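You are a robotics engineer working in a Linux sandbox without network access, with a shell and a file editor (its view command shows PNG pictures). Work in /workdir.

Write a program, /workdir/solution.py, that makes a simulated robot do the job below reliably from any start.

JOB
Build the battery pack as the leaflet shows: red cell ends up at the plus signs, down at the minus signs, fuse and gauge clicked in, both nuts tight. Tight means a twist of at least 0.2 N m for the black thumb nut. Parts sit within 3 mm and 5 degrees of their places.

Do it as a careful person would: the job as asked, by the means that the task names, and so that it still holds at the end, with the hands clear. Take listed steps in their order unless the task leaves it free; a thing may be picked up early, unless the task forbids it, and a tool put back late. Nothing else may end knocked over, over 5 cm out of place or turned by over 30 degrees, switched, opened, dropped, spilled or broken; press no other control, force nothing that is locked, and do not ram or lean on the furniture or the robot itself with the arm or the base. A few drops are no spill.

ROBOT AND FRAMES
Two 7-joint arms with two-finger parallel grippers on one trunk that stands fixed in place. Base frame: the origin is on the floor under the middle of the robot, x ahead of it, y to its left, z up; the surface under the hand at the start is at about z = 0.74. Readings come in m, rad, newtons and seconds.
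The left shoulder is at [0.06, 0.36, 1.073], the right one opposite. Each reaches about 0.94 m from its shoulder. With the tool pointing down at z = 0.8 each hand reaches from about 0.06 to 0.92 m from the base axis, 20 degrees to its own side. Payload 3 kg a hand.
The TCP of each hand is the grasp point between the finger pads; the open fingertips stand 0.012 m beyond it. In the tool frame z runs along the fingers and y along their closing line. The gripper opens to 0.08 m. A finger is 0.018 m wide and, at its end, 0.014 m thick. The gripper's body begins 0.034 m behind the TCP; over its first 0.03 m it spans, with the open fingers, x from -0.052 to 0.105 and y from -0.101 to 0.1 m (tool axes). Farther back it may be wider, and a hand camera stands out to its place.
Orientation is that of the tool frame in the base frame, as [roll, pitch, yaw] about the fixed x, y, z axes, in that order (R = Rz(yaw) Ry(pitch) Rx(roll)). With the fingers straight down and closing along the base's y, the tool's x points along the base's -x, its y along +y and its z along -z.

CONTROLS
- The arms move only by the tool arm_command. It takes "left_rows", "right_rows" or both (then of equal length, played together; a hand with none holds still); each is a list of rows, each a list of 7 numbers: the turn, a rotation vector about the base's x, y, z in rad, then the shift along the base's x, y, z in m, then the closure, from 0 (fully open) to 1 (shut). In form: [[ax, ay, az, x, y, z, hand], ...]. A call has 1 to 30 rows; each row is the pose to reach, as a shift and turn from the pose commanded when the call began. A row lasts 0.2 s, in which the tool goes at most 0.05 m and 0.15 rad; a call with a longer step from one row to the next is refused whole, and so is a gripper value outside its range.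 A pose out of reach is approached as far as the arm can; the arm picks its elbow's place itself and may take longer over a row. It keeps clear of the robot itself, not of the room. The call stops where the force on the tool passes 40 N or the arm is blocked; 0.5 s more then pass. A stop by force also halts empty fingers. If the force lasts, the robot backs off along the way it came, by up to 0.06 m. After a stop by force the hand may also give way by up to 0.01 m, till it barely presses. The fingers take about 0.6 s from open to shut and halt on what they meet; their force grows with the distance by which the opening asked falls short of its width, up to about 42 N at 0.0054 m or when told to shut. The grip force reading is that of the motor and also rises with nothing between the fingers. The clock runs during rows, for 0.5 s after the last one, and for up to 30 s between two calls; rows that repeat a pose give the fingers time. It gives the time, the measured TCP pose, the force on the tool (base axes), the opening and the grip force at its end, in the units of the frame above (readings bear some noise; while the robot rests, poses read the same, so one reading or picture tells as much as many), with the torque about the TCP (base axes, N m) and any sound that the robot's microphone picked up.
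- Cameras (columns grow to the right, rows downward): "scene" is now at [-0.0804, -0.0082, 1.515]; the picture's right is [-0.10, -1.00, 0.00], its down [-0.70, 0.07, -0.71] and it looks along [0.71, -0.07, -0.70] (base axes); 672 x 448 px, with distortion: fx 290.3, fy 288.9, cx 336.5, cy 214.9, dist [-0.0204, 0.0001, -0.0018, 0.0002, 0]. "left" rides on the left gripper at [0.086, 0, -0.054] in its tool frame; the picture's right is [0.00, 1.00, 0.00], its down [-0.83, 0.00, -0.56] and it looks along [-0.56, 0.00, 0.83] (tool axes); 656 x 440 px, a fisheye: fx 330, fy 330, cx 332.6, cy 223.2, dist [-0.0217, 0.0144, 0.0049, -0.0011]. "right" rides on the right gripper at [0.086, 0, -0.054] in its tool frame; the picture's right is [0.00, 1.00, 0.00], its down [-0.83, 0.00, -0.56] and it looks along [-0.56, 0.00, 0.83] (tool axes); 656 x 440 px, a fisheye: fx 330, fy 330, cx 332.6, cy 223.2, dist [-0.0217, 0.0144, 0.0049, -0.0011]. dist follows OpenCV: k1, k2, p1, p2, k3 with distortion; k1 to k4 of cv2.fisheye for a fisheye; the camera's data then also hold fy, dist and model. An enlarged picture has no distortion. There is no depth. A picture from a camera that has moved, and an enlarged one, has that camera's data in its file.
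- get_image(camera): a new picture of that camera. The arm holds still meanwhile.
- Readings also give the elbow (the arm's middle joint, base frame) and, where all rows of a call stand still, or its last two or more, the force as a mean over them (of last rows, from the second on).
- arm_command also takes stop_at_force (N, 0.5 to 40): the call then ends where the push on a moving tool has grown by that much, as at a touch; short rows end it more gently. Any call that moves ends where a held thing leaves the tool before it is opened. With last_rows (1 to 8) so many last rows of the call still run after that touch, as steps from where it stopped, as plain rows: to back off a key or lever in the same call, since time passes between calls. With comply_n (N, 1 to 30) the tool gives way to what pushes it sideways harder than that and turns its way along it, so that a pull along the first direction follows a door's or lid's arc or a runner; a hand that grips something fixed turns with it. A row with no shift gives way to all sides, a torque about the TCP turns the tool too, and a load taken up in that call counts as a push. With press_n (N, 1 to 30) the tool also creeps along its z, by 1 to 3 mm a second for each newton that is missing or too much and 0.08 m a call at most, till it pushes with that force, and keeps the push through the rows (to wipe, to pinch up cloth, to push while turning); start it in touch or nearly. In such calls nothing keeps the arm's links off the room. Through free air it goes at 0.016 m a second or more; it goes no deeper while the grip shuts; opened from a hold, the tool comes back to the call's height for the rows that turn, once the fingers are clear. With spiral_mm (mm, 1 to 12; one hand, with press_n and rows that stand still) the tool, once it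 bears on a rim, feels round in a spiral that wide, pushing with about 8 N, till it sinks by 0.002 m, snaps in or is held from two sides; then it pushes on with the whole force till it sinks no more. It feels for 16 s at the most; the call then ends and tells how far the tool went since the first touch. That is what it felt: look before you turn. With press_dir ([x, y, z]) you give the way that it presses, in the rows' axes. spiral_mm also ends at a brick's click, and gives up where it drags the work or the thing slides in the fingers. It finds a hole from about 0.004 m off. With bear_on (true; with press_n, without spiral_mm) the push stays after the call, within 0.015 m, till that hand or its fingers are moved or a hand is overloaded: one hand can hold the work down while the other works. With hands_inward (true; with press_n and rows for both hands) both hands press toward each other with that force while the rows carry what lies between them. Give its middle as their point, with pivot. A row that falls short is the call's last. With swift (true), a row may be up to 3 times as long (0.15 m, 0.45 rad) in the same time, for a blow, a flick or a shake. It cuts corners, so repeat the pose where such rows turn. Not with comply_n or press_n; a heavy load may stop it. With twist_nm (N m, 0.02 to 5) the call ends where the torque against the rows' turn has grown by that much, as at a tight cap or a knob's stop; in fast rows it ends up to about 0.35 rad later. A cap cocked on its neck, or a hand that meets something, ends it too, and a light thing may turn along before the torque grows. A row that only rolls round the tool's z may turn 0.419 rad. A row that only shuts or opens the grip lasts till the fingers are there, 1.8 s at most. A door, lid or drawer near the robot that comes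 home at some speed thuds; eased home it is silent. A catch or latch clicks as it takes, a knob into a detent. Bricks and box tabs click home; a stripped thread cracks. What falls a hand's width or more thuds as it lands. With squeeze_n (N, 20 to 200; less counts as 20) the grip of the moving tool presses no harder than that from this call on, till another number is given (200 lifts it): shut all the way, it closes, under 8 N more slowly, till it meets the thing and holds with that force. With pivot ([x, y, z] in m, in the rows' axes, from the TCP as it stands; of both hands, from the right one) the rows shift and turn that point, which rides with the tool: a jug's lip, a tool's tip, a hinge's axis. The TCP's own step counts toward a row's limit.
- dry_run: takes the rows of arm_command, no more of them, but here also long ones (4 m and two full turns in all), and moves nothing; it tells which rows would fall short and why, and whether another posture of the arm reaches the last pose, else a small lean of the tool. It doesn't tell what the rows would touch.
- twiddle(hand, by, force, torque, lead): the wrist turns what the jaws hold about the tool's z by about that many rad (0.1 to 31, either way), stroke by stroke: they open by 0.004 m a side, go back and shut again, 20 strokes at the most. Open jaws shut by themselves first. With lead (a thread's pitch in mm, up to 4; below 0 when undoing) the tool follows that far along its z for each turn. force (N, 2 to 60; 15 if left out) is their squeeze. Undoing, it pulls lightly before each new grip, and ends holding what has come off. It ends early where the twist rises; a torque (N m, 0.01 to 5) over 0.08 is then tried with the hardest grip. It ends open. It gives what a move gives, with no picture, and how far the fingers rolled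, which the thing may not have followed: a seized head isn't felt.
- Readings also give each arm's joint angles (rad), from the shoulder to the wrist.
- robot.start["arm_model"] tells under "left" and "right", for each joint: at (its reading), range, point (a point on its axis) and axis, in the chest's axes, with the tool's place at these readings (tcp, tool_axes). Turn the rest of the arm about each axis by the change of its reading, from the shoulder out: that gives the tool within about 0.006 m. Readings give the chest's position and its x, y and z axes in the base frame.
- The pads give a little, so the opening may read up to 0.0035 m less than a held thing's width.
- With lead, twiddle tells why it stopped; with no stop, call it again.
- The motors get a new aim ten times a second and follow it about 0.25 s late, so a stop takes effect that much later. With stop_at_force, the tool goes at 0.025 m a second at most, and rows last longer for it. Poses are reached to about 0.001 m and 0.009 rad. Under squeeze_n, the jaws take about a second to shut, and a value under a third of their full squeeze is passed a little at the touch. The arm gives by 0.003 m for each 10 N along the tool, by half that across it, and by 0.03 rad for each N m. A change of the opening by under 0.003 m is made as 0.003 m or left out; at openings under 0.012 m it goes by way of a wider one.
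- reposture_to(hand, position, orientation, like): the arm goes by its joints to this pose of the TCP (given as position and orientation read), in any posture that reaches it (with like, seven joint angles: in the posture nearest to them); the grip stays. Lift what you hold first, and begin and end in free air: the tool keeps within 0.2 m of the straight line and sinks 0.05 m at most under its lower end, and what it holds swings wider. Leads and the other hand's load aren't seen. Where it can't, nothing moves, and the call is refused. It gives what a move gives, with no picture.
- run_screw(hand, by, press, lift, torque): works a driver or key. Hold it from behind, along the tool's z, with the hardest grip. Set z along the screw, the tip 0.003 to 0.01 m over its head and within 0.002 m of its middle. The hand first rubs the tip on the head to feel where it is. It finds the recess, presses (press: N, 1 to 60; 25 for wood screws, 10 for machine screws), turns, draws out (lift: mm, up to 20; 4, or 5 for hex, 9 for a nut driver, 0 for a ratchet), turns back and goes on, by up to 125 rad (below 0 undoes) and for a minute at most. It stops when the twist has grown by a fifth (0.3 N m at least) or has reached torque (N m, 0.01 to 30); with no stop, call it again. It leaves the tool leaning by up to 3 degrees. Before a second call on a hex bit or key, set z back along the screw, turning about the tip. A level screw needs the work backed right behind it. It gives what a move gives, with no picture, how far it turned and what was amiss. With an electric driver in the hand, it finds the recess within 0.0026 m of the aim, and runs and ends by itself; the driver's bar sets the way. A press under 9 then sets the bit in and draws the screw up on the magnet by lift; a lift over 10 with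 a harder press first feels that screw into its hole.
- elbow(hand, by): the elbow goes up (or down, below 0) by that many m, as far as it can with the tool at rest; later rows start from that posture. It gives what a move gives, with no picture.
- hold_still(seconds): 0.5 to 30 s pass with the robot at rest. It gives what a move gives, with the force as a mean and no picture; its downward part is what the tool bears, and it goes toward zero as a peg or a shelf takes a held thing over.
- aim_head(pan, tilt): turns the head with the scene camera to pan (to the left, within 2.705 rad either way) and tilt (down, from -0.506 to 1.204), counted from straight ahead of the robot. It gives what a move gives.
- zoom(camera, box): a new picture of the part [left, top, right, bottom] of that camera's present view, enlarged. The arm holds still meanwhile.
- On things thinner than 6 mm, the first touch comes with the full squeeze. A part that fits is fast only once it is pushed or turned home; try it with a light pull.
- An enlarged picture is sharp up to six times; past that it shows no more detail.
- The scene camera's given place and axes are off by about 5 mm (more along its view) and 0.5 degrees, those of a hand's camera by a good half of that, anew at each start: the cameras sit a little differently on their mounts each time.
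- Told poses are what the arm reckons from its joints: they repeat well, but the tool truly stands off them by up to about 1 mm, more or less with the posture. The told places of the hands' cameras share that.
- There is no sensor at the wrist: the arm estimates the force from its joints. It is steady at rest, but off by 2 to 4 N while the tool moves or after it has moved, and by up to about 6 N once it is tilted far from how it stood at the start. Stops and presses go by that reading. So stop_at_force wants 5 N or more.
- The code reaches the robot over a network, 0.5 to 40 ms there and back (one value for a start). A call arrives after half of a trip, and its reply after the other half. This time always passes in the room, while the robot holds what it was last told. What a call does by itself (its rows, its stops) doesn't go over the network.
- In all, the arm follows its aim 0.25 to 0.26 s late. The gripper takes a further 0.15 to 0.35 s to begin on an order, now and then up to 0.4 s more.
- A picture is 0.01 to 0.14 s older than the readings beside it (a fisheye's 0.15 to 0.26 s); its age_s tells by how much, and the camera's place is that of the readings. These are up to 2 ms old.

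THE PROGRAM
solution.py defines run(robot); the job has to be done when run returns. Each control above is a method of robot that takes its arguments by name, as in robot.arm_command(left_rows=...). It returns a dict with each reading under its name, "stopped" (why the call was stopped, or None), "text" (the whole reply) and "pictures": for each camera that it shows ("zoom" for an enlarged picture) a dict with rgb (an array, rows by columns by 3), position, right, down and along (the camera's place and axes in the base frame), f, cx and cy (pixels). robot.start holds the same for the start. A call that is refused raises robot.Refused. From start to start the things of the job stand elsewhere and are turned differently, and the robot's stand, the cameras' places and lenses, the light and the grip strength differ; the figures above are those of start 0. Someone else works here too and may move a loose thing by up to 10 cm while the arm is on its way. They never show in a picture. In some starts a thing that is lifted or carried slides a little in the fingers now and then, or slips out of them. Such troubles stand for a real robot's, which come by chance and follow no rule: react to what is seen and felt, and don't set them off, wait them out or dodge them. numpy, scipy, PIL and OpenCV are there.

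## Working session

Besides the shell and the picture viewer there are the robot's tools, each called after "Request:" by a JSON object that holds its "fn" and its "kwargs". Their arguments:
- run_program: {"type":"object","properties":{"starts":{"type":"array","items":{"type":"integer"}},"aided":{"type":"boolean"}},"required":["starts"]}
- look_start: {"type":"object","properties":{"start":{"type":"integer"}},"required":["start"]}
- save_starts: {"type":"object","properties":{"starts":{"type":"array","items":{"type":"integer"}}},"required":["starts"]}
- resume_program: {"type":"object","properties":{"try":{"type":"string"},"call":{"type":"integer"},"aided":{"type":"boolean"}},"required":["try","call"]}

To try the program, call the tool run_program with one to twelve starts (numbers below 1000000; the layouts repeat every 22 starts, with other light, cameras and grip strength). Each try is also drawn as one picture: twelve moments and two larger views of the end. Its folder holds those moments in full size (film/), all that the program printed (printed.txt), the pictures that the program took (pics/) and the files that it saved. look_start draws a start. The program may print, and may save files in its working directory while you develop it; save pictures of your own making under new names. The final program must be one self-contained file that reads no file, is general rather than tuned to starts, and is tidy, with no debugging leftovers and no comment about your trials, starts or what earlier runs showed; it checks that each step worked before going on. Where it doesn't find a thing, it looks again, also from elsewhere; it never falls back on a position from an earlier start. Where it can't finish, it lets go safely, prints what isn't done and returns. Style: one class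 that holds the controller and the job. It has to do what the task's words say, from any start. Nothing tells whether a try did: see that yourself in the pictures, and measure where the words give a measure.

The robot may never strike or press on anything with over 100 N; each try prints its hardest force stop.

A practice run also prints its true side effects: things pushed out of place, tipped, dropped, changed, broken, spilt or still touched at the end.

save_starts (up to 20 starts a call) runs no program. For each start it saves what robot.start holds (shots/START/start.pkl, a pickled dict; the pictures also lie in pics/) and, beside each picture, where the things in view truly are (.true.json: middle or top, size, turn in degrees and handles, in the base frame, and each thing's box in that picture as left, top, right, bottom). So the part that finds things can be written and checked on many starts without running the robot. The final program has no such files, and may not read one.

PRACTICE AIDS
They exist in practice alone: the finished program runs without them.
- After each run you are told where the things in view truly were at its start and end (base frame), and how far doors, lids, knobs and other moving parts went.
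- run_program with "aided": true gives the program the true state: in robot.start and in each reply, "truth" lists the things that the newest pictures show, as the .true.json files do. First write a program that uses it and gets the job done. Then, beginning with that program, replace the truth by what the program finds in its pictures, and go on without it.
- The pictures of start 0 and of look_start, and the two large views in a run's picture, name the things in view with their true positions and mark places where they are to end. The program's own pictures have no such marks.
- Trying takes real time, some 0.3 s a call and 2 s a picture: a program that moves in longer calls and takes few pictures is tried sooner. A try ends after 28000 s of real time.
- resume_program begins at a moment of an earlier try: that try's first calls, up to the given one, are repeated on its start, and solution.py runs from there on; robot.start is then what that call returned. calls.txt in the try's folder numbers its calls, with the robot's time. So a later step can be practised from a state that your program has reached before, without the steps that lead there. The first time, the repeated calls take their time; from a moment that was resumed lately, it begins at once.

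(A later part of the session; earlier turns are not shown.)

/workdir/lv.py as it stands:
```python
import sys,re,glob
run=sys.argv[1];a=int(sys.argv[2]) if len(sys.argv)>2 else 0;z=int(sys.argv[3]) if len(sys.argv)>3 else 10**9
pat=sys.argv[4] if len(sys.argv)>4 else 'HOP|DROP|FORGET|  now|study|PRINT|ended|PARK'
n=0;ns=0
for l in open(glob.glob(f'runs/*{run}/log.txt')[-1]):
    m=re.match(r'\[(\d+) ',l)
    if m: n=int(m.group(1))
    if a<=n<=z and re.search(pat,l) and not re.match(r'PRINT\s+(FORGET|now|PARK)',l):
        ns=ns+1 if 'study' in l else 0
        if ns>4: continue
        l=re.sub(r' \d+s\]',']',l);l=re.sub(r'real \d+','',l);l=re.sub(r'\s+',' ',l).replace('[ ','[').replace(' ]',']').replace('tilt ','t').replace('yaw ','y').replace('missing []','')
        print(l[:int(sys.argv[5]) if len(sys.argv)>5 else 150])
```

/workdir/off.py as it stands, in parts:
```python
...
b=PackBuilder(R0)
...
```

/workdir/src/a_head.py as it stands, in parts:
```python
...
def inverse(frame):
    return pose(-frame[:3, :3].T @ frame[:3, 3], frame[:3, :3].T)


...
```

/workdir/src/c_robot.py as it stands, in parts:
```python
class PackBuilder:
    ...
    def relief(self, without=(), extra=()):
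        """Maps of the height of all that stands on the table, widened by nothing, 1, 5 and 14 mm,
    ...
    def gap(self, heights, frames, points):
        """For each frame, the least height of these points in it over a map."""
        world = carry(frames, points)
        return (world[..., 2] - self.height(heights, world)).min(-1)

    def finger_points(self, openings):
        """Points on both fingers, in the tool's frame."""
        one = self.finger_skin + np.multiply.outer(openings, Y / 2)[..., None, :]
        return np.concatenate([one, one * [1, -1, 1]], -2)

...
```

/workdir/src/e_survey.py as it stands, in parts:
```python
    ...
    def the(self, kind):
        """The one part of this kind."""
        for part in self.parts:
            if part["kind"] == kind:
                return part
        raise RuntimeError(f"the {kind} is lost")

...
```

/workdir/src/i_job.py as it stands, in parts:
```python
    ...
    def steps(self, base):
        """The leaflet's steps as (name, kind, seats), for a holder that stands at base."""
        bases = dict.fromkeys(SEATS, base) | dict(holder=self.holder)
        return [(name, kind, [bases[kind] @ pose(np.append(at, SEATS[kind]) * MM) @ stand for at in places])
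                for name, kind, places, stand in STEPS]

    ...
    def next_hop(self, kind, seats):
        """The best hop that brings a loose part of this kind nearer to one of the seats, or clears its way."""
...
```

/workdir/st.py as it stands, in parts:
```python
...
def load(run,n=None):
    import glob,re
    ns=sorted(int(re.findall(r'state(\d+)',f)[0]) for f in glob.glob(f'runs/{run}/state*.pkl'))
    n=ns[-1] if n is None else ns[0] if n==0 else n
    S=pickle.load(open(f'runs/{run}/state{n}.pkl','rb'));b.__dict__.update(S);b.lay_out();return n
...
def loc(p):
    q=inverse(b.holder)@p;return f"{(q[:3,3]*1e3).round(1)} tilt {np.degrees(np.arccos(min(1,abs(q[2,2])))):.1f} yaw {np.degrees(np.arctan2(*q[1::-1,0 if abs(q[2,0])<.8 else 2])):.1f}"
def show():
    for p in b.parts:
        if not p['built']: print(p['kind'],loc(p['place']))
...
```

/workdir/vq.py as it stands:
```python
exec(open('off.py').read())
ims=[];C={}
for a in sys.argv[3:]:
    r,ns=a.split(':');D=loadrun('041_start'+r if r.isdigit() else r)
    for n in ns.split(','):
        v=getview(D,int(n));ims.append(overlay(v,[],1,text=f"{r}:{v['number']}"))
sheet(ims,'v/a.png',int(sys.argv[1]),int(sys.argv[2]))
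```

```bash
cd /workdir; cat src/h_plug.py; cat dev_tail.py; cat full.py; cat build.py; cat st.py; cat q3.py
```

```text
    # ------------------------------------------------------------ plugging in

    def distance(self, hand, tools):
        """How near a hand comes to the other one at each of these poses."""
        other = self.OTHER[hand]
        points = np.vstack([self.finger_points(0.08), self.finger_points(0.0), self.palm_skin])[::3]
        tree = cKDTree(carry(self.tool(other), points))
        return tree.query(carry(tools, points), distance_upper_bound=0.2)[0].min(1)

    def insight(self, model, place, view, others):
        """How firmly a view fixes a model's shifts (by mm) and turns (by degrees), as an information matrix."""
        line = self.outline(model, place, view, others)
        slopes = np.stack([((self.pixels(view, carry(nudged(place, change), line["point"])) - line["pixel"])
                            * line["normal"]).sum(1) for change in np.diag(spreads(np.ones(6)))], 1)
        return slopes.T @ (slopes * line["weight"][:, None])

    def watch(self, hand, seat):
        """Brings the free hand to where its camera adds most to the view of the hand that holds a plug."""
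        other, (part, grip), view = self.OTHER[hand], self.held[hand], self.snap(hand, seat[:3, 3], 0.03)
        model, place, relief = self.models[part["kind"]], view["tool"] @ inverse(grip), self.relief([part])
        others = self.around(seat[:3, 3], part, 0.25)
        known = self.insight(model, place, view, others) + np.diag([1, 1, 1, 0.1, 0.1, 0.1])
        tips = np.array([[1, 0, 0, 0, -0.12, 0], [0, 1, 0, 0.12, 0, 0], [0, 0, 0, 0, 0, 0.12]])
        options = []
        for distance in (0.2, 0.27, 0.35):
            tools, costs = self.viewpoints(other, seat[:3, 3], distance, relief, 48)
            tools, costs = tools[np.isfinite(costs)], costs[np.isfinite(costs)]
            for tool, cost, gap in zip(tools, costs, self.distance(other, tools)):
                if gap > 0.05:
                    eye = dict(view, pose=self.eye(other, tool), f=2000, centre=np.zeros(2))
                    eye["centre"] = 328 - self.pixels(eye, seat[:3, 3])
                    doubt = np.linalg.inv(known + self.insight(model, place, eye, others))
                    slots = self.outline(self.models["socket"], seat, eye, others + [(model, place)])
                    options.append((0.15 * cost + 0.5 * np.log(np.trace(tips @ doubt @ tips.T)) - slots["seen"], tool))
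        for _, tool in sorted(options, key=lambda option: option[0])[:20]:
            poses = self.route(other, tool, relief, 0.08)
            if poses and self.distance(other, np.array(poses)).min() > 0.04:
                self.closure[other] = 0.0
                self.follow(other, poses)
                return True
        return False

    def line_up(self, hand, base, socket, hands):
        """Measures the held plug and the thing it goes into with these hands' cameras.

        Returns the tool's pose at which the plug is home."""
        part, grip = self.held[hand]
        model, tool, about = self.models[part["kind"]], self.tool(hand), pose((base["place"] @ socket)[:3, 3])
        views = [self.snap(eye, about[:3, 3] + 6 * MM * Z, 0.028) for eye in hands]
        plug = tool @ inverse(grip)

        def scene(values):
            sights = []
            for view in views:
                error = nudged(pose(), values[12:] * (view["hand"] != hand), about)
                below = (self.models[base["kind"]], error @ nudged(base["place"], values[:6], about))
                above = (model, error @ nudged(plug, values[6:12]))
                fingers = [(screen, error @ where) for screen, where in views[0]["screens"]]
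                sights += [(*below, view, [above, self.item(self.the("holder"))] + fingers),
                           (*above, view, [below] + fingers)]
            return sights

        spread = spreads((1, 1, 1, 0.5, 0.5, 0.5, 1.5, 1.5, 1.5, 3, 3, 3, 1.5, 1.5, 1.5, 0.2, 0.2, 0.2))
        sight, best = unit(plug[:3, 3] - views[0]["pose"][:3, 3]), (0.0, np.zeros(18))
        for pitch, slide in product((0, 10, -10), (0, 3, -3, 6, -6)) if len(views) > 1 else [(0, 0)]:
            if best[0] < 0.75:
                guess = nudged(shifted(plug, slide * MM * sight), pitch * DEG * np.append(0 * Y, Y), tool)
                start = np.pad(np.append((guess - plug)[:3, 3], turn_of(guess @ inverse(plug))), 6)
                values, share = self.adjust(scene, spread, np.array([3, 2, 1.4, 1, 0.6, 0.4, 0.4]) * MM, start)
                shares = [self.fit(model, place, [view], others, [0.05] * 6, 0.4)[1]
                          for _, place, view, others in scene(values)[1::2]]
                best = max(best, (np.mean(shares) * (share > 0.4) - 10 * np.linalg.norm(values[6:9]), values),
                           key=lambda fit: fit[0])
        self.held[hand] = (part, inverse(nudged(plug, best[1][6:12])) @ tool)
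        base["place"] = nudged(base["place"], best[1][:6], about)
        return base["place"] @ socket @ self.held[hand][1]

    def feed(self, hand, home, start, firmly):
        """Steps the tool straight down toward home; firmly, until the plug snaps in. Returns whether it is in.

        The board rocks if the push strays toward its front, so the arm's sideways give is made good at each step."""
        give = 0.15 * MM * (Z + home[:3, 2] * home[2, 2]) * [1, 1, 0]
        unloaded, trim = self.force(hand)[2], (self.aim[hand] - home)[:3, 3] * [1, 1, 0]
        height, load, off, free = start, 0.0, self.tool(hand)[:3, 3] - home[:3, 3], start
        while load < (24 if firmly else 4) and height > (-22 if firmly else -0.5) * MM:
            trim += 0.5 * (0.4 * MM * self.holder[:3, 1] * (firmly and load > 3) - off) * [1, 1, 0]
            stop = self.play(hand, [shifted(home, trim + height * Z - give * max(0, load - 2))] * 2)
            if stop or self.now.get("heard"):
                break
            load, off = self.force(hand)[2] - unloaded, self.tool(hand)[:3, 3] - home[:3, 3]
            height -= (0.8 if load < 5 else 1.3) * MM
            free = off[2] if load < 5.5 else free
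            if load > 14 and free - off[2] < 0.5 * MM:
                break
        return "snap" in str(self.now.get("heard")) if firmly else self.tool(hand)[2, 3] < home[2, 3] + 1.5 * MM

    def plug(self, hand, base, socket):
        """Puts the held plug into the board or the stand, at the place socket in that thing's frame."""
        kind, firmly = self.held[hand][0]["kind"], base["kind"] == "board"
        clear = (10 if firmly else 7) * MM
        self.hover(hand, base["place"] @ socket)
        self.glide(hand, shifted(self.line_up(hand, base, socket, [hand]), (clear + 4 * MM) * Z), 0.01, rest=2)
        hands = [hand] + [self.OTHER[hand]] * self.watch(hand, base["place"] @ socket)
        for _ in range(4):
            for _ in range(2):
                home = self.line_up(hand, base, socket, hands)
                self.glide(hand, shifted(home, clear * Z), 5 * MM, rest=2)
                self.settle(hand)
            if self.feed(hand, home, clear - 0.8 * MM, firmly):
                return
            self.glide(hand, shifted(home, clear * Z), 2 * MM, rest=2)
        raise RuntimeError(f"the {kind} does not go into the {base['kind']}")

    # ------------------------------------------------------------ screwing on

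    @staticmethod
    def helix(tools, turned):
        """The poses of a stroke that begins when the nut has gone so many degrees down its thread."""
        return shifted(tools, -np.outer(np.clip((turned + ARC) / 360, 0, THREAD - 1), MM * Z))

    def start_nut(self, hand, place):
        """Sets the held nut on its post; returns the tool's poses for a stroke about that."""
        view, height = self.hover(hand, place @ spun(STROKE / 2))
        place = self.drift(hand, view, self.item(self.the("holder")), place[:3, 3]) @ place
        tools = place @ spun(STROKE / 2 - ARC) @ self.held[hand][1]
        self.glide(hand, shifted(tools[0], height * Z), 0.02, rest=1)
        self.settle(hand)
        for _ in range(2):
            above = self.lower(hand, shifted(tools[0], -4 * MM * Z), MM, 5) - 4 * MM
            if above < MM:
                break
        if above < -2.5 * MM:
            raise RuntimeError("the nut has missed its post")
        return shifted(tools, (above - 0.8 * MM) * Z)

    def regrip(self, hand, poses, opening):
        """Opens the jaws round a nut, goes along the poses and shuts them on it again."""
        self.let_go(hand, opening)
        self.play(hand, poses)
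        self.set_jaws(hand, 0)
        if self.opening(hand) < 0.02:
            self.set_jaws(hand, opening)
            raise RuntimeError("the nut has fallen off its post")

    def progress(self, hand, poses):
        """Which of these poses the tool is nearest to."""
        return np.linalg.norm(poses - self.tool(hand), axis=(1, 2)).argmin()

    def screw_on(self, hand, place, opening):
        """Turns the held nut onto its post, stroke by stroke, until it is tight; one that binds is taken off."""
        tools = self.start_nut(hand, shifted(place, THREAD * MM * Z))
        held, turned, stalls = self.held[hand], 0.0, 0
        for _ in range(46):
            poses = self.helix(tools, turned)
            stop = self.play(hand, poses[1:], twist_nm=0.3 if turned < 360 * (THREAD + 2.3) else 0.23)
            reached = self.progress(hand, poses)
            turned += ARC[reached]
            stalls = stalls + 1 if "torque" in str(stop) and ARC[reached] < 40 else 0
            if stalls == 3:
                break
            self.regrip(hand, poses[reached::-1], opening)
        if stalls < 3 or turned < 360 * (THREAD - 1):
            self.unscrew(hand, tools, turned, opening)
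            self.held[hand] = held
            raise RuntimeError("the nut did not run down its thread")

    def unscrew(self, hand, tools, turned, opening):
        """Turns a nut back until it follows a light pull."""
        for stroke in range(1, 33):
            left = min(turned, 360 * THREAD) - stroke * STROKE
            poses = self.helix(tools, left)
            self.regrip(hand, poses[self.progress(hand, poses):], opening)
            self.play(hand, poses[-2::-1])
            if left < 30 and not self.glide(hand, shifted(tools[0], 0.012 * Z), MM, stop_at_force=6):
                return
        self.set_jaws(hand, opening)
        raise TimeoutError("a nut is stuck on its post")


import pickle, os, time, sys, traceback
np.set_printoptions(precision=1, suppress=True, linewidth=170)
def lean_of(t): return int(round(np.linalg.norm(swing_and_yaw(t)[0]) / DEG))
class Dev(PackBuilder):
    count = 0; stops = set()
    KEEP = ('arm_model', 'holder', 'offset', 'skew', 'mount', 'parts', 'held', 'aim', 'closure', 'arrivals', 'leaflet', 'mat_colour', 'count', 'lens')
    def __init__(self, robot, state=None):
        global print
        print = lambda *a, p=print: (self.out.write('PRINT ' + ' '.join(map(str, a)) + '\n'), p(f'[{self.count}]', *a))
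        self.out = open('log.txt', 'w'); self.fits = []; self.views = []; self.t0 = time.time(); self.quiet = 0
        self.arm_model = robot.start.get('arm_model')
        if state:
            S = pickle.load(open(state, 'rb')); start = robot.start
            robot.start = dict(start, pictures=S['lens'], arm_model=S['arm_model']); robot.start.setdefault('chest position', [0.0003, 0.0001, 1.0728])
        super().__init__(robot)
        if state:
            self.__dict__.update(S); self.lay_out()
            if 'holder' in self.missing(): self.parts.insert(0, dict(kind='holder', place=self.holder, built=True, failed=[]))
    def save(self, why=''):
        pickle.dump({k: getattr(self, k) for k in self.KEEP}, open(f'state{self.count}.pkl', 'wb')); self.say('STATE', self.count, why)
    def say(self, *a, loud=False):
        t = ' '.join(f'{x:.2f}' if isinstance(x, (float, np.floating)) else str(x) for x in a)
        self.out.write(f"[{self.count} {self.now['time']:.0f}s] {t}\n"); self.out.flush()
        if loud: print(t)
    def loc(self, p):
        q = inverse(self.holder) @ p
        return f"{q[:3, 3] * 1e3} tilt {np.degrees(np.arccos(min(1, abs(q[2, 2])))):.1f} yaw {np.degrees(np.arctan2(*q[1::-1, 0 if abs(q[2, 0]) < .8 else 2])):.1f}"
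    def call(self, control, **arguments):
        reply = super().call(control, **arguments)
        self.count += 1
        extra = {k: v for k, v in reply.items() if k not in ('text', 'pictures', 'truth', 'time', 'stopped') and not k.startswith(('left', 'right', 'chest', 'head')) and v}
        extra.pop('stop', 0); extra = {k: v for k, v in extra.items() if not k.startswith(('stop', 'the left tool', 'the right tool'))}
        if reply.get('stopped') and ('stop_at_force' not in arguments or '40' in reply['stopped']) or extra: self.say('  reply:', str(reply.get('stopped')).split('): ')[-1].split(';')[0][:120], str(extra)[:300])
        self.last = reply
        if reply.get('stopped') and reply['stopped'][:60] not in self.stops: self.stops.add(reply['stopped'][:60]); self.say('  stoptext', reply['stopped'][:300])
        for h in self.SIDES:
            if h + '_rows' in arguments and self.arm_model and self.last_relief and self.holder is not None: self.wristlog(h)
        if control in ('elbow', 'reposture_to'): h = arguments['hand']; self.say('  ' + control, h, self.contortion(h, self.joints(h)), np.array(self.now[h + '_joint angles']), 'tool moved', np.linalg.norm((self.tool(h) - self.aim[h])[:3, 3]) * 1e3)
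        return reply
    last_relief = None; least_room = (1, 0)
    def relief(self, *a, **k):
        r = super().relief(*a, **k)
        if sys._getframe(1).f_code.co_name == 'surroundings': self.last_relief = r
        return r
    def rehearse(self, *a):
        r = super().rehearse(*a); self.ills.append(round(float(r), 1)); return r
    def route(self, hand, *a):
        self.ills = []; r = super().route(hand, *a)
        if len(self.ills) != 1 or self.ills[0] > 1: self.say('  route', hand, r is not None, self.ills)
        return r
    def wristlog(self, h):
        M = self.arm_model[h]; T = np.eye(4); J = []
        for p, a, q0, q in zip(M['point'], M['axis'], M['at'], self.now[h + '_joint angles']):
            p, a = np.array(p), unit(np.array(a)); J.append((carry(T, p) + [0, 0, 1.0728], T[:3, :3] @ a)); R = turn(a * (q - q0)); T = T @ pose(p - R @ p, R)
        guess = self.posture(h, self.tool(h)[None])[0][0]; hinge = J[5][1] * np.sign(M['axis'][5][1]) * -self.SIDES[h]; fore = J[4][1] * np.sign(M['axis'][4][0])
        balls = J[4][0] + BALLS @ np.array([hinge, fore]); real, told = self.headroom(self.last_relief, balls), self.headroom(self.last_relief, guess)
        self.least_room = min(self.least_room, (round(float(real), 3), self.count))
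        if min(real, told) < 0.025: self.say('  wrist', h, 'room', real * 1e3, 'model', told * 1e3, 'lean', lean_of(self.tool(h)), 'ball off', (balls - guess)[2] * 1e3)
    def view_of(self, hand, picture):
        v = super().view_of(hand, picture); v['number'] = self.count + 0; v['age'] = picture.get('age_s', 0); v['width'] = self.opening(hand)
        self.views.append({k: x for k, x in v.items() if k not in ('log', 'screens')})
        return v
    def fit(self, model, place, views, others=(), *a, **k):
        r = super().fit(model, place, views, others, *a, **k)
        if not self.quiet:
            name = lambda m: next((n for n, x in self.models.items() if x is m), None)
            self.fits.append(dict(view=[v['number'] for v in views], kind=name(model), start=place, place=r[0], share=r[1], others=[(name(m), p) for m, p in others if name(m)]))
            d = r[0] @ inverse(place)
            if not self.mute: self.say('    fit', name(model), 'v', *[v['number'] for v in views], r[1], 'moved', (r[0][:3, 3] - place[:3, 3]) * 1e3, turn_of(d) / DEG)
        return r
    def hush(name):
        def f(self, *a, **k):
            self.quiet += 1
            try: return getattr(PackBuilder, name)(self, *a, **k)
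            finally: self.quiet -= 1
        return f
    scan, calibrate, find_leaflet, find_holder = map(hush, ('scan', 'calibrate', 'find_leaflet', 'find_holder'))
    def study(self, kind, place, *a):
        r = super().study(kind, place, *a); self.say('  study', kind, self.loc(r[0]), r[1]); return r
    def forget(self, part):
        self.say('FORGET', part['kind'], self.loc(part['place']), loud=True); super().forget(part)
        self.say('  now', self.parts[-1]['kind'], self.loc(self.parts[-1]['place']), 'missing', self.missing(), loud=True)
    def lower(self, hand, goal, *a, **k):
        r = super().lower(hand, goal, *a, **k)
        self.say('  lower', 'STOP' if self.last['stopped'] else '', 'short', r * 1e3, 'xy', (self.tool(hand) - goal)[:2, 3] * 1e3, 'F', np.array(self.now[hand + '_ft_force'])); return r
    def press(self, hand, force, *a, **k):
        t = self.tool(hand); r = super().press(hand, force, *a, **k)
        self.say('  press', force, k, 'moved', (self.tool(hand) - t)[:3, 3] * 1e3, 'F', np.array(self.now[hand + '_ft_force'])); return r
    def set_jaws(self, hand, o):
        super().set_jaws(hand, o); self.screwing or self.say('  jaws', o * 1e3, '->', self.opening(hand) * 1e3)
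    def perform(self, hop, *a):
        self.save()
        self.say('HOP', hop['part']['kind'], hop['hand'], hop['purpose'], 'rough' * int(hop['rough']), 'cost', hop['cost'], 'lean', lean_of(hop['take']), lean_of(hop['place'] @ inverse(hop['part']['place']) @ hop['take']), 'from', self.loc(hop['part']['place']), 'real', int(time.time() - self.t0))
        r = super().perform(hop, *a)
        self.say('  ended', self.loc(hop['part']['place']), 'built' * bool(hop['part']['built'])); return r
    def adjust(self, scene, spread, *a, **k):
        r = super().adjust(scene, spread, *a, **k)
        if len(spread) == 18: self.lined = scene(r[0]), r[0], r[1]
        return r
    def line_up(self, hand, base, k, hands):
        r = super().line_up(hand, base, k, hands); sights, values, share = self.lined
        name = lambda m: next((n for n, x in self.models.items() if x is m), None)
        for m, p, v, o in sights:
            self.fits.append(dict(view=[v['number']], kind=name(m), start=p, place=p, share=share, others=[(name(m), p) for m, p in o if name(m)]))
        q = inverse(base['place'] @ k) @ self.tool(hand) @ inverse(self.held[hand][1]) @ pose(-6.9 * MM * Z)
        self.say('  line_up', share, 'tip', q[:3, 3] * 1e3, turn_of(q) / DEG, 'values', values / spreads(np.ones(18))); return r
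    feeding = film = None
    def feed(self, hand, home, *a):
        self.feeding = home; self.trace = []
        try: r = super().feed(hand, home, *a)
        finally: self.feeding = None; self.say('  fed', ' '.join(self.trace))
        self.say('  feed ->', r); return r
    def play(self, hand, poses, **k):
        r = super().play(hand, poses, **k)
        if self.screwing is not None and 'twist_nm' in k:
            f = self.force(hand); self.screwing.append(f"{self.now[hand + '_ft_torque'][2]:.2f}({np.hypot(*f[:2]):.0f},{f[2]:.0f})" + (f"!{np.linalg.norm(turn_of(inverse(poses[0]) @ self.tool(hand))) / DEG:.0f}" if r else ''))
        if self.feeding is not None:
            H = self.holder[:3, :3].T; o = H @ (self.tool(hand) - self.feeding)[:3, 3] * 1e3; f = H @ self.force(hand)
            self.trace.append(f'{o[2]:.1f}:{f[2]:.0f}({o[0]:.1f},{o[1]:.1f}|{f[0]:.0f},{f[1]:.0f})')
            if self.film and f[2] > self.film:
                keep = self.now; self.film = f[2] + 4; [self.snap(h, self.feeding[:3, 3] - 0.012 * Z, 0.028) for h in self.SIDES]; self.now = keep; self.trace.append(f'<{self.count}>')
        return r
    def check_grip(self, hand, *a):
        g = self.held[hand][1]; n = len(self.fits); self.mute = 1
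        try: super().check_grip(hand, *a)
        finally:
            self.mute = 0; d = inverse(self.held[hand][1]) @ inverse(inverse(g))
            self.say('  grip', self.held[hand][0]['kind'], 'v', a[0]['number'], 'best', max(f['share'] for f in self.fits[n:]), 'n', len(self.fits) - n, 'moved', (inverse(self.held[hand][1]) - inverse(g))[:3, 3] * 1e3, turn_of(d) / DEG)
    mute = 0
    def locate(self, part, place, views):
        self.mute = 1; r = super().locate(part, place, views); self.mute = 0
        self.say('  locate v', *[v['number'] for v in views], r[1], self.loc(r[0]), 'off', self.apart(part['kind'], r[0], place)[0] * 1e3); return r
    def screw_on(self, *a):
        self.screwing = []
        try: super().screw_on(*a)
        finally: self.say('  strokes', ' '.join(self.screwing)); self.screwing = None
    screwing = None
    def park(self, hand):
        self.say('PARK', loud=True); super().park(hand)
    def dump(self):
        keep = {k: v for k, v in self.__dict__.items() if k in ('holder', 'offset', 'skew', 'mount', 'parts', 'views', 'fits', 'held')}
        pickle.dump(keep, open('dump.pkl', 'wb'))
def run(robot):
    b = Dev(robot)
    try:
        b.build()
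    except Exception:
        print(traceback.format_exc()[-1200:])
    b.save('end'); b.dump(); print('real', int(time.time() - b.t0), 'sim', int(b.now['time']), 'calls', b.count, 'room', b.least_room, 'offset', b.offset['left'] * 1e3)
import sys,glob
s=''.join(open(f).read() for f in sorted(glob.glob('/workdir/src/[a-y]_*.py')))
if len(sys.argv)>1: s+=open('/workdir/dev_tail.py').read()+open('/workdir/'+sys.argv[1]).read()+''.join('\n'+a for a in sys.argv[2:])+'\n'
else: s+=open('/workdir/src/z_run.py').read()
open('/workdir/solution.py','w').write(s)
exec(open('off.py').read())
def load(run,n=None):
    import glob,re
    ns=sorted(int(re.findall(r'state(\d+)',f)[0]) for f in glob.glob(f'runs/{run}/state*.pkl'))
    n=ns[-1] if n is None else ns[0] if n==0 else n
    S=pickle.load(open(f'runs/{run}/state{n}.pkl','rb'));b.__dict__.update(S);b.lay_out();return n
def lean(t): return int(round(np.linalg.norm(swing_and_yaw(t)[0])/DEG))
def loc(p):
    q=inverse(b.holder)@p;return f"{(q[:3,3]*1e3).round(1)} tilt {np.degrees(np.arccos(min(1,abs(q[2,2])))):.1f} yaw {np.degrees(np.arctan2(*q[1::-1,0 if abs(q[2,0])<.8 else 2])):.1f}"
def show():
    for p in b.parts:
        if not p['built']: print(p['kind'],loc(p['place']))
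def why(part,name='grips',without=()):
    g=b.kinds[part['kind']][name];rel=b.relief([part,*without]);T=(part['place']@b.kinds[part['kind']]['spins'][:,None]@g['frames']).reshape(-1,4,4);W=np.tile(g['widths'],b.kinds[part['kind']]['turns'])+PLAY
    k=T[:,2,2]<-.55;T,W=T[k],W[k]
    for h in b.SIDES:
        s=np.maximum(b.strain(h,T,rel),b.strain(h,shifted(T,.05*Z),rel));ok=np.isfinite(s)
        f=b.gap(rel[1],T[ok],b.finger_points(W[ok]))*1e3;p=b.gap(rel[5],T[ok],b.palm_skin)*1e3
        o=np.argsort(-np.minimum(f,p))[:8]
        print(h,name,'reach',ok.sum(),'of',len(T),[f"L{lean(T[ok][i])} s{s[ok][i]:.1f} f{f[i]:.1f} p{p[i]:.1f}" for i in o])
__name__='x';exec(open('x3.py').read())
def pos(h,T):
    _,s,be,r,t=b.posture(h,T[None]);return f"[b{be[0]:.2f} r{r[0]:.0f} t{t[0]:.0f}]" if be[0]<.0 or r[0]>55 or t[0]+.5*r[0]>160 else ''
worst=[0]
def route(h,g,*a):
    ills.clear();r=rt(h,g,*a);worst[0]=max(worst[0],min(ills or [9]));return r
b.route=route
def perform(h,seats=()):
    h['put']=h['place']@inverse(h['part']['place'])@h['take'];kind=h['part']['kind'];a,z=pos(h['hand'],h['take']),pos(h['hand'],h['put']);w=[];rel=b.relief([h['part']]);b.surroundings=lambda h:rel
    for T,up in ((h['take'],.035),(h['put'],.02)):
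        worst[0]=0
        try: b.travel(h['hand'],shifted(T,up*Z));b.play(h['hand'],[T]);worst[0]=max(worst[0],np.linalg.norm((b.chain(h['hand'],Q[h['hand']])[0]-T)[:3,3])*1e3);b.play(h['hand'],[shifted(T,.045*Z)])
        except RuntimeError as e: pass
        w.append(round(worst[0],1))
    if a or z or max(w)>1.3 or (kind=='fuse' and h['purpose']=='nest') or ALL and(kind!='cell' or h['cost']>2): out.append(f"{kind[:3]}{h['hand'][0].upper()}{lean(h['take'])}{a}/{lean(h['put'])}{z}{'~'*int(h['rough'])}{'' if h['purpose']=='goal' else '>'+h['purpose'][0]}({h['cost']:.1f})"+(f"!{w[0]},{w[1]}" if max(w)>1.3 else ''))
    h['part'].update(place=b.resting(h,seats),built=h['purpose']=='goal');n[0]+=1
b.perform=perform;ALL=sys.argv[1]=='a'
for s in map(int,sys.argv[1+ALL:]):
    load(f'052_start{s}' if s>10 else f'046_start{s+66}',0);reset();b.held=dict.fromkeys(b.SIDES);t=time.time();out=[];n=[0];b.make_room()
    for step in range(len(STEPS)):
        try: b.carry_out(step)
        except RuntimeError as e:
            out.append(f'FAIL {e}');_,kind,seats=b.steps(b.holder)[step]
            for p,q in zip(b.loose(kind,seats[0]),b.vacant(kind,seats)): p.update(place=q,built=True)
    print(s,b.holder[:2,3].round(2),n[0],'hops',' '.join(out),flush=True)
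```

```bash
cd /workdir; python lv.py 055_start91 160 260 '' 200 | head -120; cat g3.py; cat m1.py
```

```text
[161] lower short -0.08 xy [0.1 -0.2] F [-0.2 -2. 1.3] 
[162] jaws 26.40 -> 26.60 
[164] locate v 164 0.92 [36.2 11.5 38.3] t1.2 y60.0 off 0.61 
[164] ended [36.2 11.5 38.3] t1.2 y60.0 built 
[164] STATE 164 
[164] HOP frame left goal cost 1.79 lean 8 7 from [-267.7 111.2 -2.9] t1.2 y94.7 
[167] fit frame v 167 0.90 moved [-0.2 1.2 2.9] [0.8 0.8 -0.1] 
[169] lower short -0.03 xy [0.4 0.] F [1.4 0.2 -0.3] 
[170] lower short -0.23 xy [0.2 0.4] F [0.1 -0.6 0.] 
[171] jaws 0.00 -> 53.60 
[173] grip frame v 173 best 0.89 n 1 moved [0.5 0.4 -0.1] [-0. 0.2 0.4] 
[173] fit holder v 173 0.35 moved [-0.5 0.1 -0.] [0. -0. -0.1] 
[175] stoptext stopped in row 27 (left hand): the force on the tool changed by as much as was asked; the commanded pose now lies on the row's line, as far along as the tool got 
[175] lower STOP short 8.35 xy [0.7 -0.4] F [-0.1 0.6 0.3] 
[176] press 8 {'spiral_mm': 3} moved [-4.9 0.7 0.9] F [2.9 -5.5 7.5] 
[178] grip frame v 178 best 0.90 n 1 moved [-0.5 -0.5 1.5] [-0. -0.7 -0.5] 
[178] fit holder v 178 0.85 moved [-0.3 -0.2 -0.4] [0. 0. -0.4] 
[180] lower STOP short 8.01 xy [0.8 -0.6] F [-1.5 0.9 -1.3] 
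[181] press 8 {'spiral_mm': 3} moved [0.1 -0.3 -0.1] F [7.7 1.8 6.7] 
[183] grip frame v 183 best 0.91 n 1 moved [0.9 0.5 0.2] [-0. -0.7 0.6] 
[183] fit holder v 183 0.85 moved [-0.4 -0.2 -0.2] [-0. 0.1 0.2] 
[185] lower STOP short 8.18 xy [0.9 -0.4] F [-0.1 0.3 0.5] 
[186] press 8 {'spiral_mm': 3} moved [-0.9 -0.9 0.3] F [3.6 -3.7 5.7] 
[189] grip frame v 189 best 0.89 n 35 moved [-3.1 -0.1 25.] [-1.5 -23.1 -0.2] 
[189] fit holder v 189 0.08 moved [-0.6 0.4 -0.2] [0. 0. -0.2] 
[191] lower short 65.80 xy [-27.5 3.6] F [0.7 -2.2 0.9] 
[192] press 8 {'spiral_mm': 3} moved [-0.5 -0.9 -3.7] F [-1.1 -3.7 2.] 
[193] lower short 59.60 xy [-0.5 -0.4] F [0.1 -3.2 2.4] 
[194] reply: it sank and bears again, or is held from two sides {} 
[194] stoptext stopped in row 3 (left hand): it sank and bears again, or is held from two sides; the commanded pose is now the measured one 
[194] press 8 {'spiral_mm': 3} moved [-1.4 -2.4 -5.] F [0.3 -3.1 -4.2] 
[195] lower short 54.50 xy [-1.1 -0.2] F [2.2 -6.9 0.] 
[196] press 8 {'spiral_mm': 3} moved [-0.4 0.2 -3.5] F [0.6 -5.6 0.4] 
PRINT the frame does not go in 
[197] PARK 
[197] route left False [6.2, 6.2, 6.2, 6.2, 6.2, 6.2, 6.2, 6.2, 6.2, 6.2, 6.2, 6.2, 6.2, 6.2, 6.2, 6.2, 6.2, 6.2, 6.2, 6.2, 6.2, 6.2, 6.2, 6.2, 6.2, 6.2, 6.2, 6.2, 6.2, 6.2, 6.2, 6.2, 6.2, 6.2, 6.2, 6
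[197] route left False [6.2, 6.2, 6.2, 6.2, 6.2, 6.2, 6.2, 6.2, 6.2, 6.2, 6.2, 6.2, 6.2, 6.2, 6.2, 6.2, 6.2, 6.2, 6.2, 6.2, 6.2, 6.2, 6.2, 6.2, 6.2, 6.2, 6.2, 6.2, 6.2, 6.2, 6.2, 6.2, 6.2, 6.2, 6.2, 6
PRINT Stopped: it found no way there; nothing moved. Not done: frame, link plates, board, fuse, gauge, hood, thumb nuts. 
[199] PARK 
[199] route left False [2.2, 2.2, 2.2, 2.2, 2.2, 2.2, 2.2, 2.2, 2.2, 2.2, 2.2, 2.2, 2.2, 2.2, 2.2, 2.2, 2.2, 2.2, 2.2, 2.2, 2.2, 2.2, 2.2, 2.2, 2.2, 2.2, 2.2, 2.2, 2.2, 2.2, 2.2, 2.2, 2.2, 2.2, 2.2, 2
[199] route left False [2.2, 2.2, 2.2, 2.2, 2.2, 2.2, 2.2, 2.2, 2.2, 2.2, 2.2, 2.2, 2.2, 2.2, 2.2, 2.2, 2.2, 2.2, 2.2, 2.2, 2.2, 2.2, 2.2, 2.2, 2.2, 2.2, 2.2, 2.2, 2.2, 2.2, 2.2, 2.2, 2.2, 2.2, 2.2, 2
[201] reposture_to left 0.18 [-0.1 -0.5 -0.1 2.7 -0.1 1. -0.1] tool moved 630.30 
[203] lower short 0.97 xy [-0.5 -0.2] F [-0.2 0.6 1.8] 
[204] jaws 61.60 -> 61.60 
[205] jaws 61.60 -> 61.60 
[206] STATE 206 end 
PRINT sim 491 calls 206 room (0.14, 119) offset [-0.6 0.8 0.7] 
exec(open('st.py').read())
run='055_start98';load(run);print(b.holder[:3,3]);show();print('leaflet',loc(b.leaflet[1]))
f=b.the('fuse')
why(f);why(f,'rough')
print(b.access(f)[:2], b.access(f,[p for p in b.parts if not p['built']])[:2],b.access(f,b.parts)[:2])
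exec(open('st.py').read())
import copy
rng=np.random.default_rng(int(sys.argv[1]));bad=[];N=0
def stage(kind):
    for _,k,seats in b.steps(b.holder):
        if k==kind: return seats
        for seat in b.vacant(k,seats): b.loose(k,seat)[0].update(place=seat,built=True)
for s in range(int(sys.argv[1]),22,2):
    load(f'052_start{s}' if s>10 else f'046_start{s+66}',0);P=copy.deepcopy(b.parts);row=[]
    for kind in ('frame','link','board','fuse','gauge','hood','nut'):
        b.parts=copy.deepcopy(P);seats=stage(kind);f=0;n=0
        for part in b.loose(kind,seats[0]):
            rel=b.relief([part]);old=part['place'];k=0
            for t in range(200):
                a=rng.uniform(0,6.28);p=shifted(old,rng.uniform(.025,.1)*np.array([np.cos(a),np.sin(a),0]));F=b.kinds[kind]
                pts=carry(p,F['skin']);fl=b.height(b.floor,pts)
                if (b.height(rel[5],pts)>b.holder[2,3]+.002).any() or (carry(inverse(b.holder),pts)[:,1]<-.22).any(): continue
                part['place']=shifted(p,-b.gap(b.floor,p,F['skin'])*Z);n+=1;k+=1
                if not np.isfinite(b.access(part,[q for q in b.parts if not q['built']])[0]):
                    f+=1;bad.append((s,kind,copy.deepcopy(b.parts),[q is part for q in b.parts].index(True)))
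                if k==12//F['count']: break
            part['place']=old
        row.append(f'{kind} {f}/{n}' if f else '');N+=n
    print(s,b.holder[:2,3].round(2),*row,flush=True)
print(len(bad),N);pickle.dump(bad,open(f'bad{sys.argv[1]}.pkl','wb'))
```

```bash
cd /workdir; cat h1.py; grep -h "HOP \(frame\|hood\|board\)" runs/05[245]_start*/log.txt | cut -c1-110 | awk '{print $4,$6,$8,$10,$11}' | sort | uniq -c | sort -k2,2 -k4,4n | head -120
```

```text
import glob,re,collections
out=collections.defaultdict(list)
for f in sorted(glob.glob('runs/04[1-9]_*/log.txt')+glob.glob('runs/05*/log.txt')):
    L=open(f).read().split('] HOP ')[1:]
    for h in L:
        w=h.split()
        if w[2]!='goal' or w[0] not in('frame','hood','board','link','cell'): continue
        after=h.split('jaws 0.00',1)
        if len(after)<2: continue
        ev=re.findall(r'lower (STOP)? *short (-?[\d.]+)|press 8 .*?moved \[(.*?)\]',after[1])
        cost=float(w[w.index('cost')+1])
        bad=any(e[2] for e in ev)
        out[w[0]].append((bad,cost))
        if bad and w[0]!='cell': print(f.split('/')[1],w[0],w[1],cost,'lean',w[w.index('lean')+1:w.index('lean')+3],[('L'+e[1]) if e[1] else 'P'+e[2].split()[-1] for e in ev],re.findall(r'ended .*',h)[:1])
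for k,v in out.items(): print(k,len(v),sum(b for b,c in v),sorted(round(c,1) for b,c in v if c>.7 and k!='cell' and k!='link'))
      1 board goal 0.00 3 0
      2 board goal 0.00 5 0
      6 board goal 0.00 0 0
      1 board goal 0.01 0 0
      1 board goal 0.01 5 0
      1 board goal 0.02 0 0
      1 board goal 0.02 6 0
      2 board goal 0.03 9 0
      1 board goal 0.04 10 0
      2 board goal 0.04 16 7
      1 board goal 0.10 6 0
      1 board goal 0.13 14 14
      1 board goal 0.15 14 14
      1 board goal 0.16 14 14
      1 board goal 0.18 5 0
      1 board goal 0.19 12 7
      1 board goal 0.20 6 0
      1 board goal 0.22 9 0
      1 board goal 0.24 9 0
      1 board goal 0.33 11 7
      1 board goal 0.43 22 22
      1 board goal 0.46 22 22
      1 board goal 0.48 19 22
      1 board goal 0.49 19 22
      1 board goal 0.65 14 14
      1 board goal 1.73 19 22
      1 board goal 2.01 0 0
      6 frame goal 0.03 7 7
      8 frame goal 0.04 7 7
      1 frame goal 0.05 8 7
      7 frame goal 0.05 7 7
      1 frame goal 0.06 7 7
      2 frame goal 0.07 7 7
      1 frame goal 0.11 14 14
      1 frame goal 0.12 14 14
      2 frame goal 0.17 14 14
      1 frame goal 1.79 8 7
      1 frame stage 3.40 14 14
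      2 frame goal 4.49 22 22
      1 frame goal 4.89 30 30
      1 frame goal 5.21 31 30
      1 frame goal 6.17 39 38
      1 frame goal 6.22 38 38
      1 frame goal 6.93 46 46
      1 frame stage 13.43 22 22
     17 hood goal 0.00 0 0
      2 hood goal 0.01 0 0
      1 hood goal 0.04 0 0
      2 hood goal 0.08 0 0
      1 hood goal 0.12 0 0
      1 hood goal 0.14 14 14
      1 hood goal 0.34 7 7
      1 hood goal 0.43 22 22
      1 hood goal 0.56 22 22
      1 hood goal 0.89 7 7
      2 hood goal 0.99 30 30
      1 hood goal 2.48 22 22
      2 hood stage 3.15 7 7
      2 hood stage 3.16 7 7
      1 hood stage 6.06 30 30
```

```bash
cd /workdir; export OMP_NUM_THREADS=1; python build.py full.py; cat > g4.py <<'E'
exec(open('st.py').read())
load('055_start91',164);show()
name,kind,seats=b.steps(b.the('holder')['place'])[3]
h=b.next_hop(kind,seats);g=inverse(h['part']['place'])@h['take'];print(h['hand'],h['cost'],g[:3,3]*1e3,g[:3,:3].round(2))
put=h['place']@g;print(loc(put));rel=b.relief([h['part']])
for r in (0,1,5,14): print(r,b.gap(rel[r],put,b.palm_skin)*1e3,b.gap(rel[r],put,b.finger_points(.062))*1e3)
for p in b.parts:
    if p['kind']=='cell': print(loc(p['place']))
E
python g4.py; python vq.py 3 520 055_start91:173,178,183,189; ls runs/055_start91
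```

```text
hood [234.6  53.5   0. ] tilt 0.0 yaw -0.0
board [ 301.  -130.8    6.6] tilt 4.9 yaw 171.1
frame [-267.7  111.2   -2.9] tilt 1.2 yaw 94.7
link [ 119.6 -133.6    0. ] tilt 0.0 yaw 105.4
link [-163.6   10.4    0. ] tilt 0.0 yaw 125.1
nut [463.2 -11.2  -8. ] tilt 0.0 yaw 110.5
nut [341.2  44.9   0. ] tilt 0.0 yaw 97.7
fuse [189.6 -74.4   2.7] tilt 90.0 yaw -79.3
gauge [379.4 -68.9   6.5] tilt 90.0 yaw 14.1
left 1.7768916477304184 [57.63  0.   15.2 ] [[-0.99 -0.    0.12]
 [ 0.    1.   -0.  ]
 [-0.12  0.   -0.99]]
[57.6  0.  74.7] tilt 7.0 yaw 180.0
0 36.56578569051716 55.99718709402279
1 36.42350442356812 55.997127489378016
5 9.45933182596237 23.996883825590174
14 -7.502727514386853 -6.52701352010765
[-35.8 -11.6  38.5] tilt 0.2 yaw 105.8
[-11.8  11.4  38.5] tilt 0.4 yaw 75.8
[ 36.3 -12.1  38.5] tilt 0.4 yaw 134.7
[12.3 12.2 38.5] tilt 0.1 yaw -30.1
[ 12.1 -12.3  38.6] tilt 0.2 yaw 60.3
[36.2 11.5 38.3] tilt 1.2 yaw 60.0
[-36.4  11.9  38.4] tilt 0.1 yaw 30.1
[-12.  -12.3  38.1] tilt 0.8 yaw 74.6
calls.txt
dump.pkl
film
film.png
log.txt
pics
printed.txt
solution.py
state109.pkl
state122.pkl
state136.pkl
state150.pkl
state164.pkl
state206.pkl
state54.pkl
state67.pkl
state81.pkl
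state95.pkl
```

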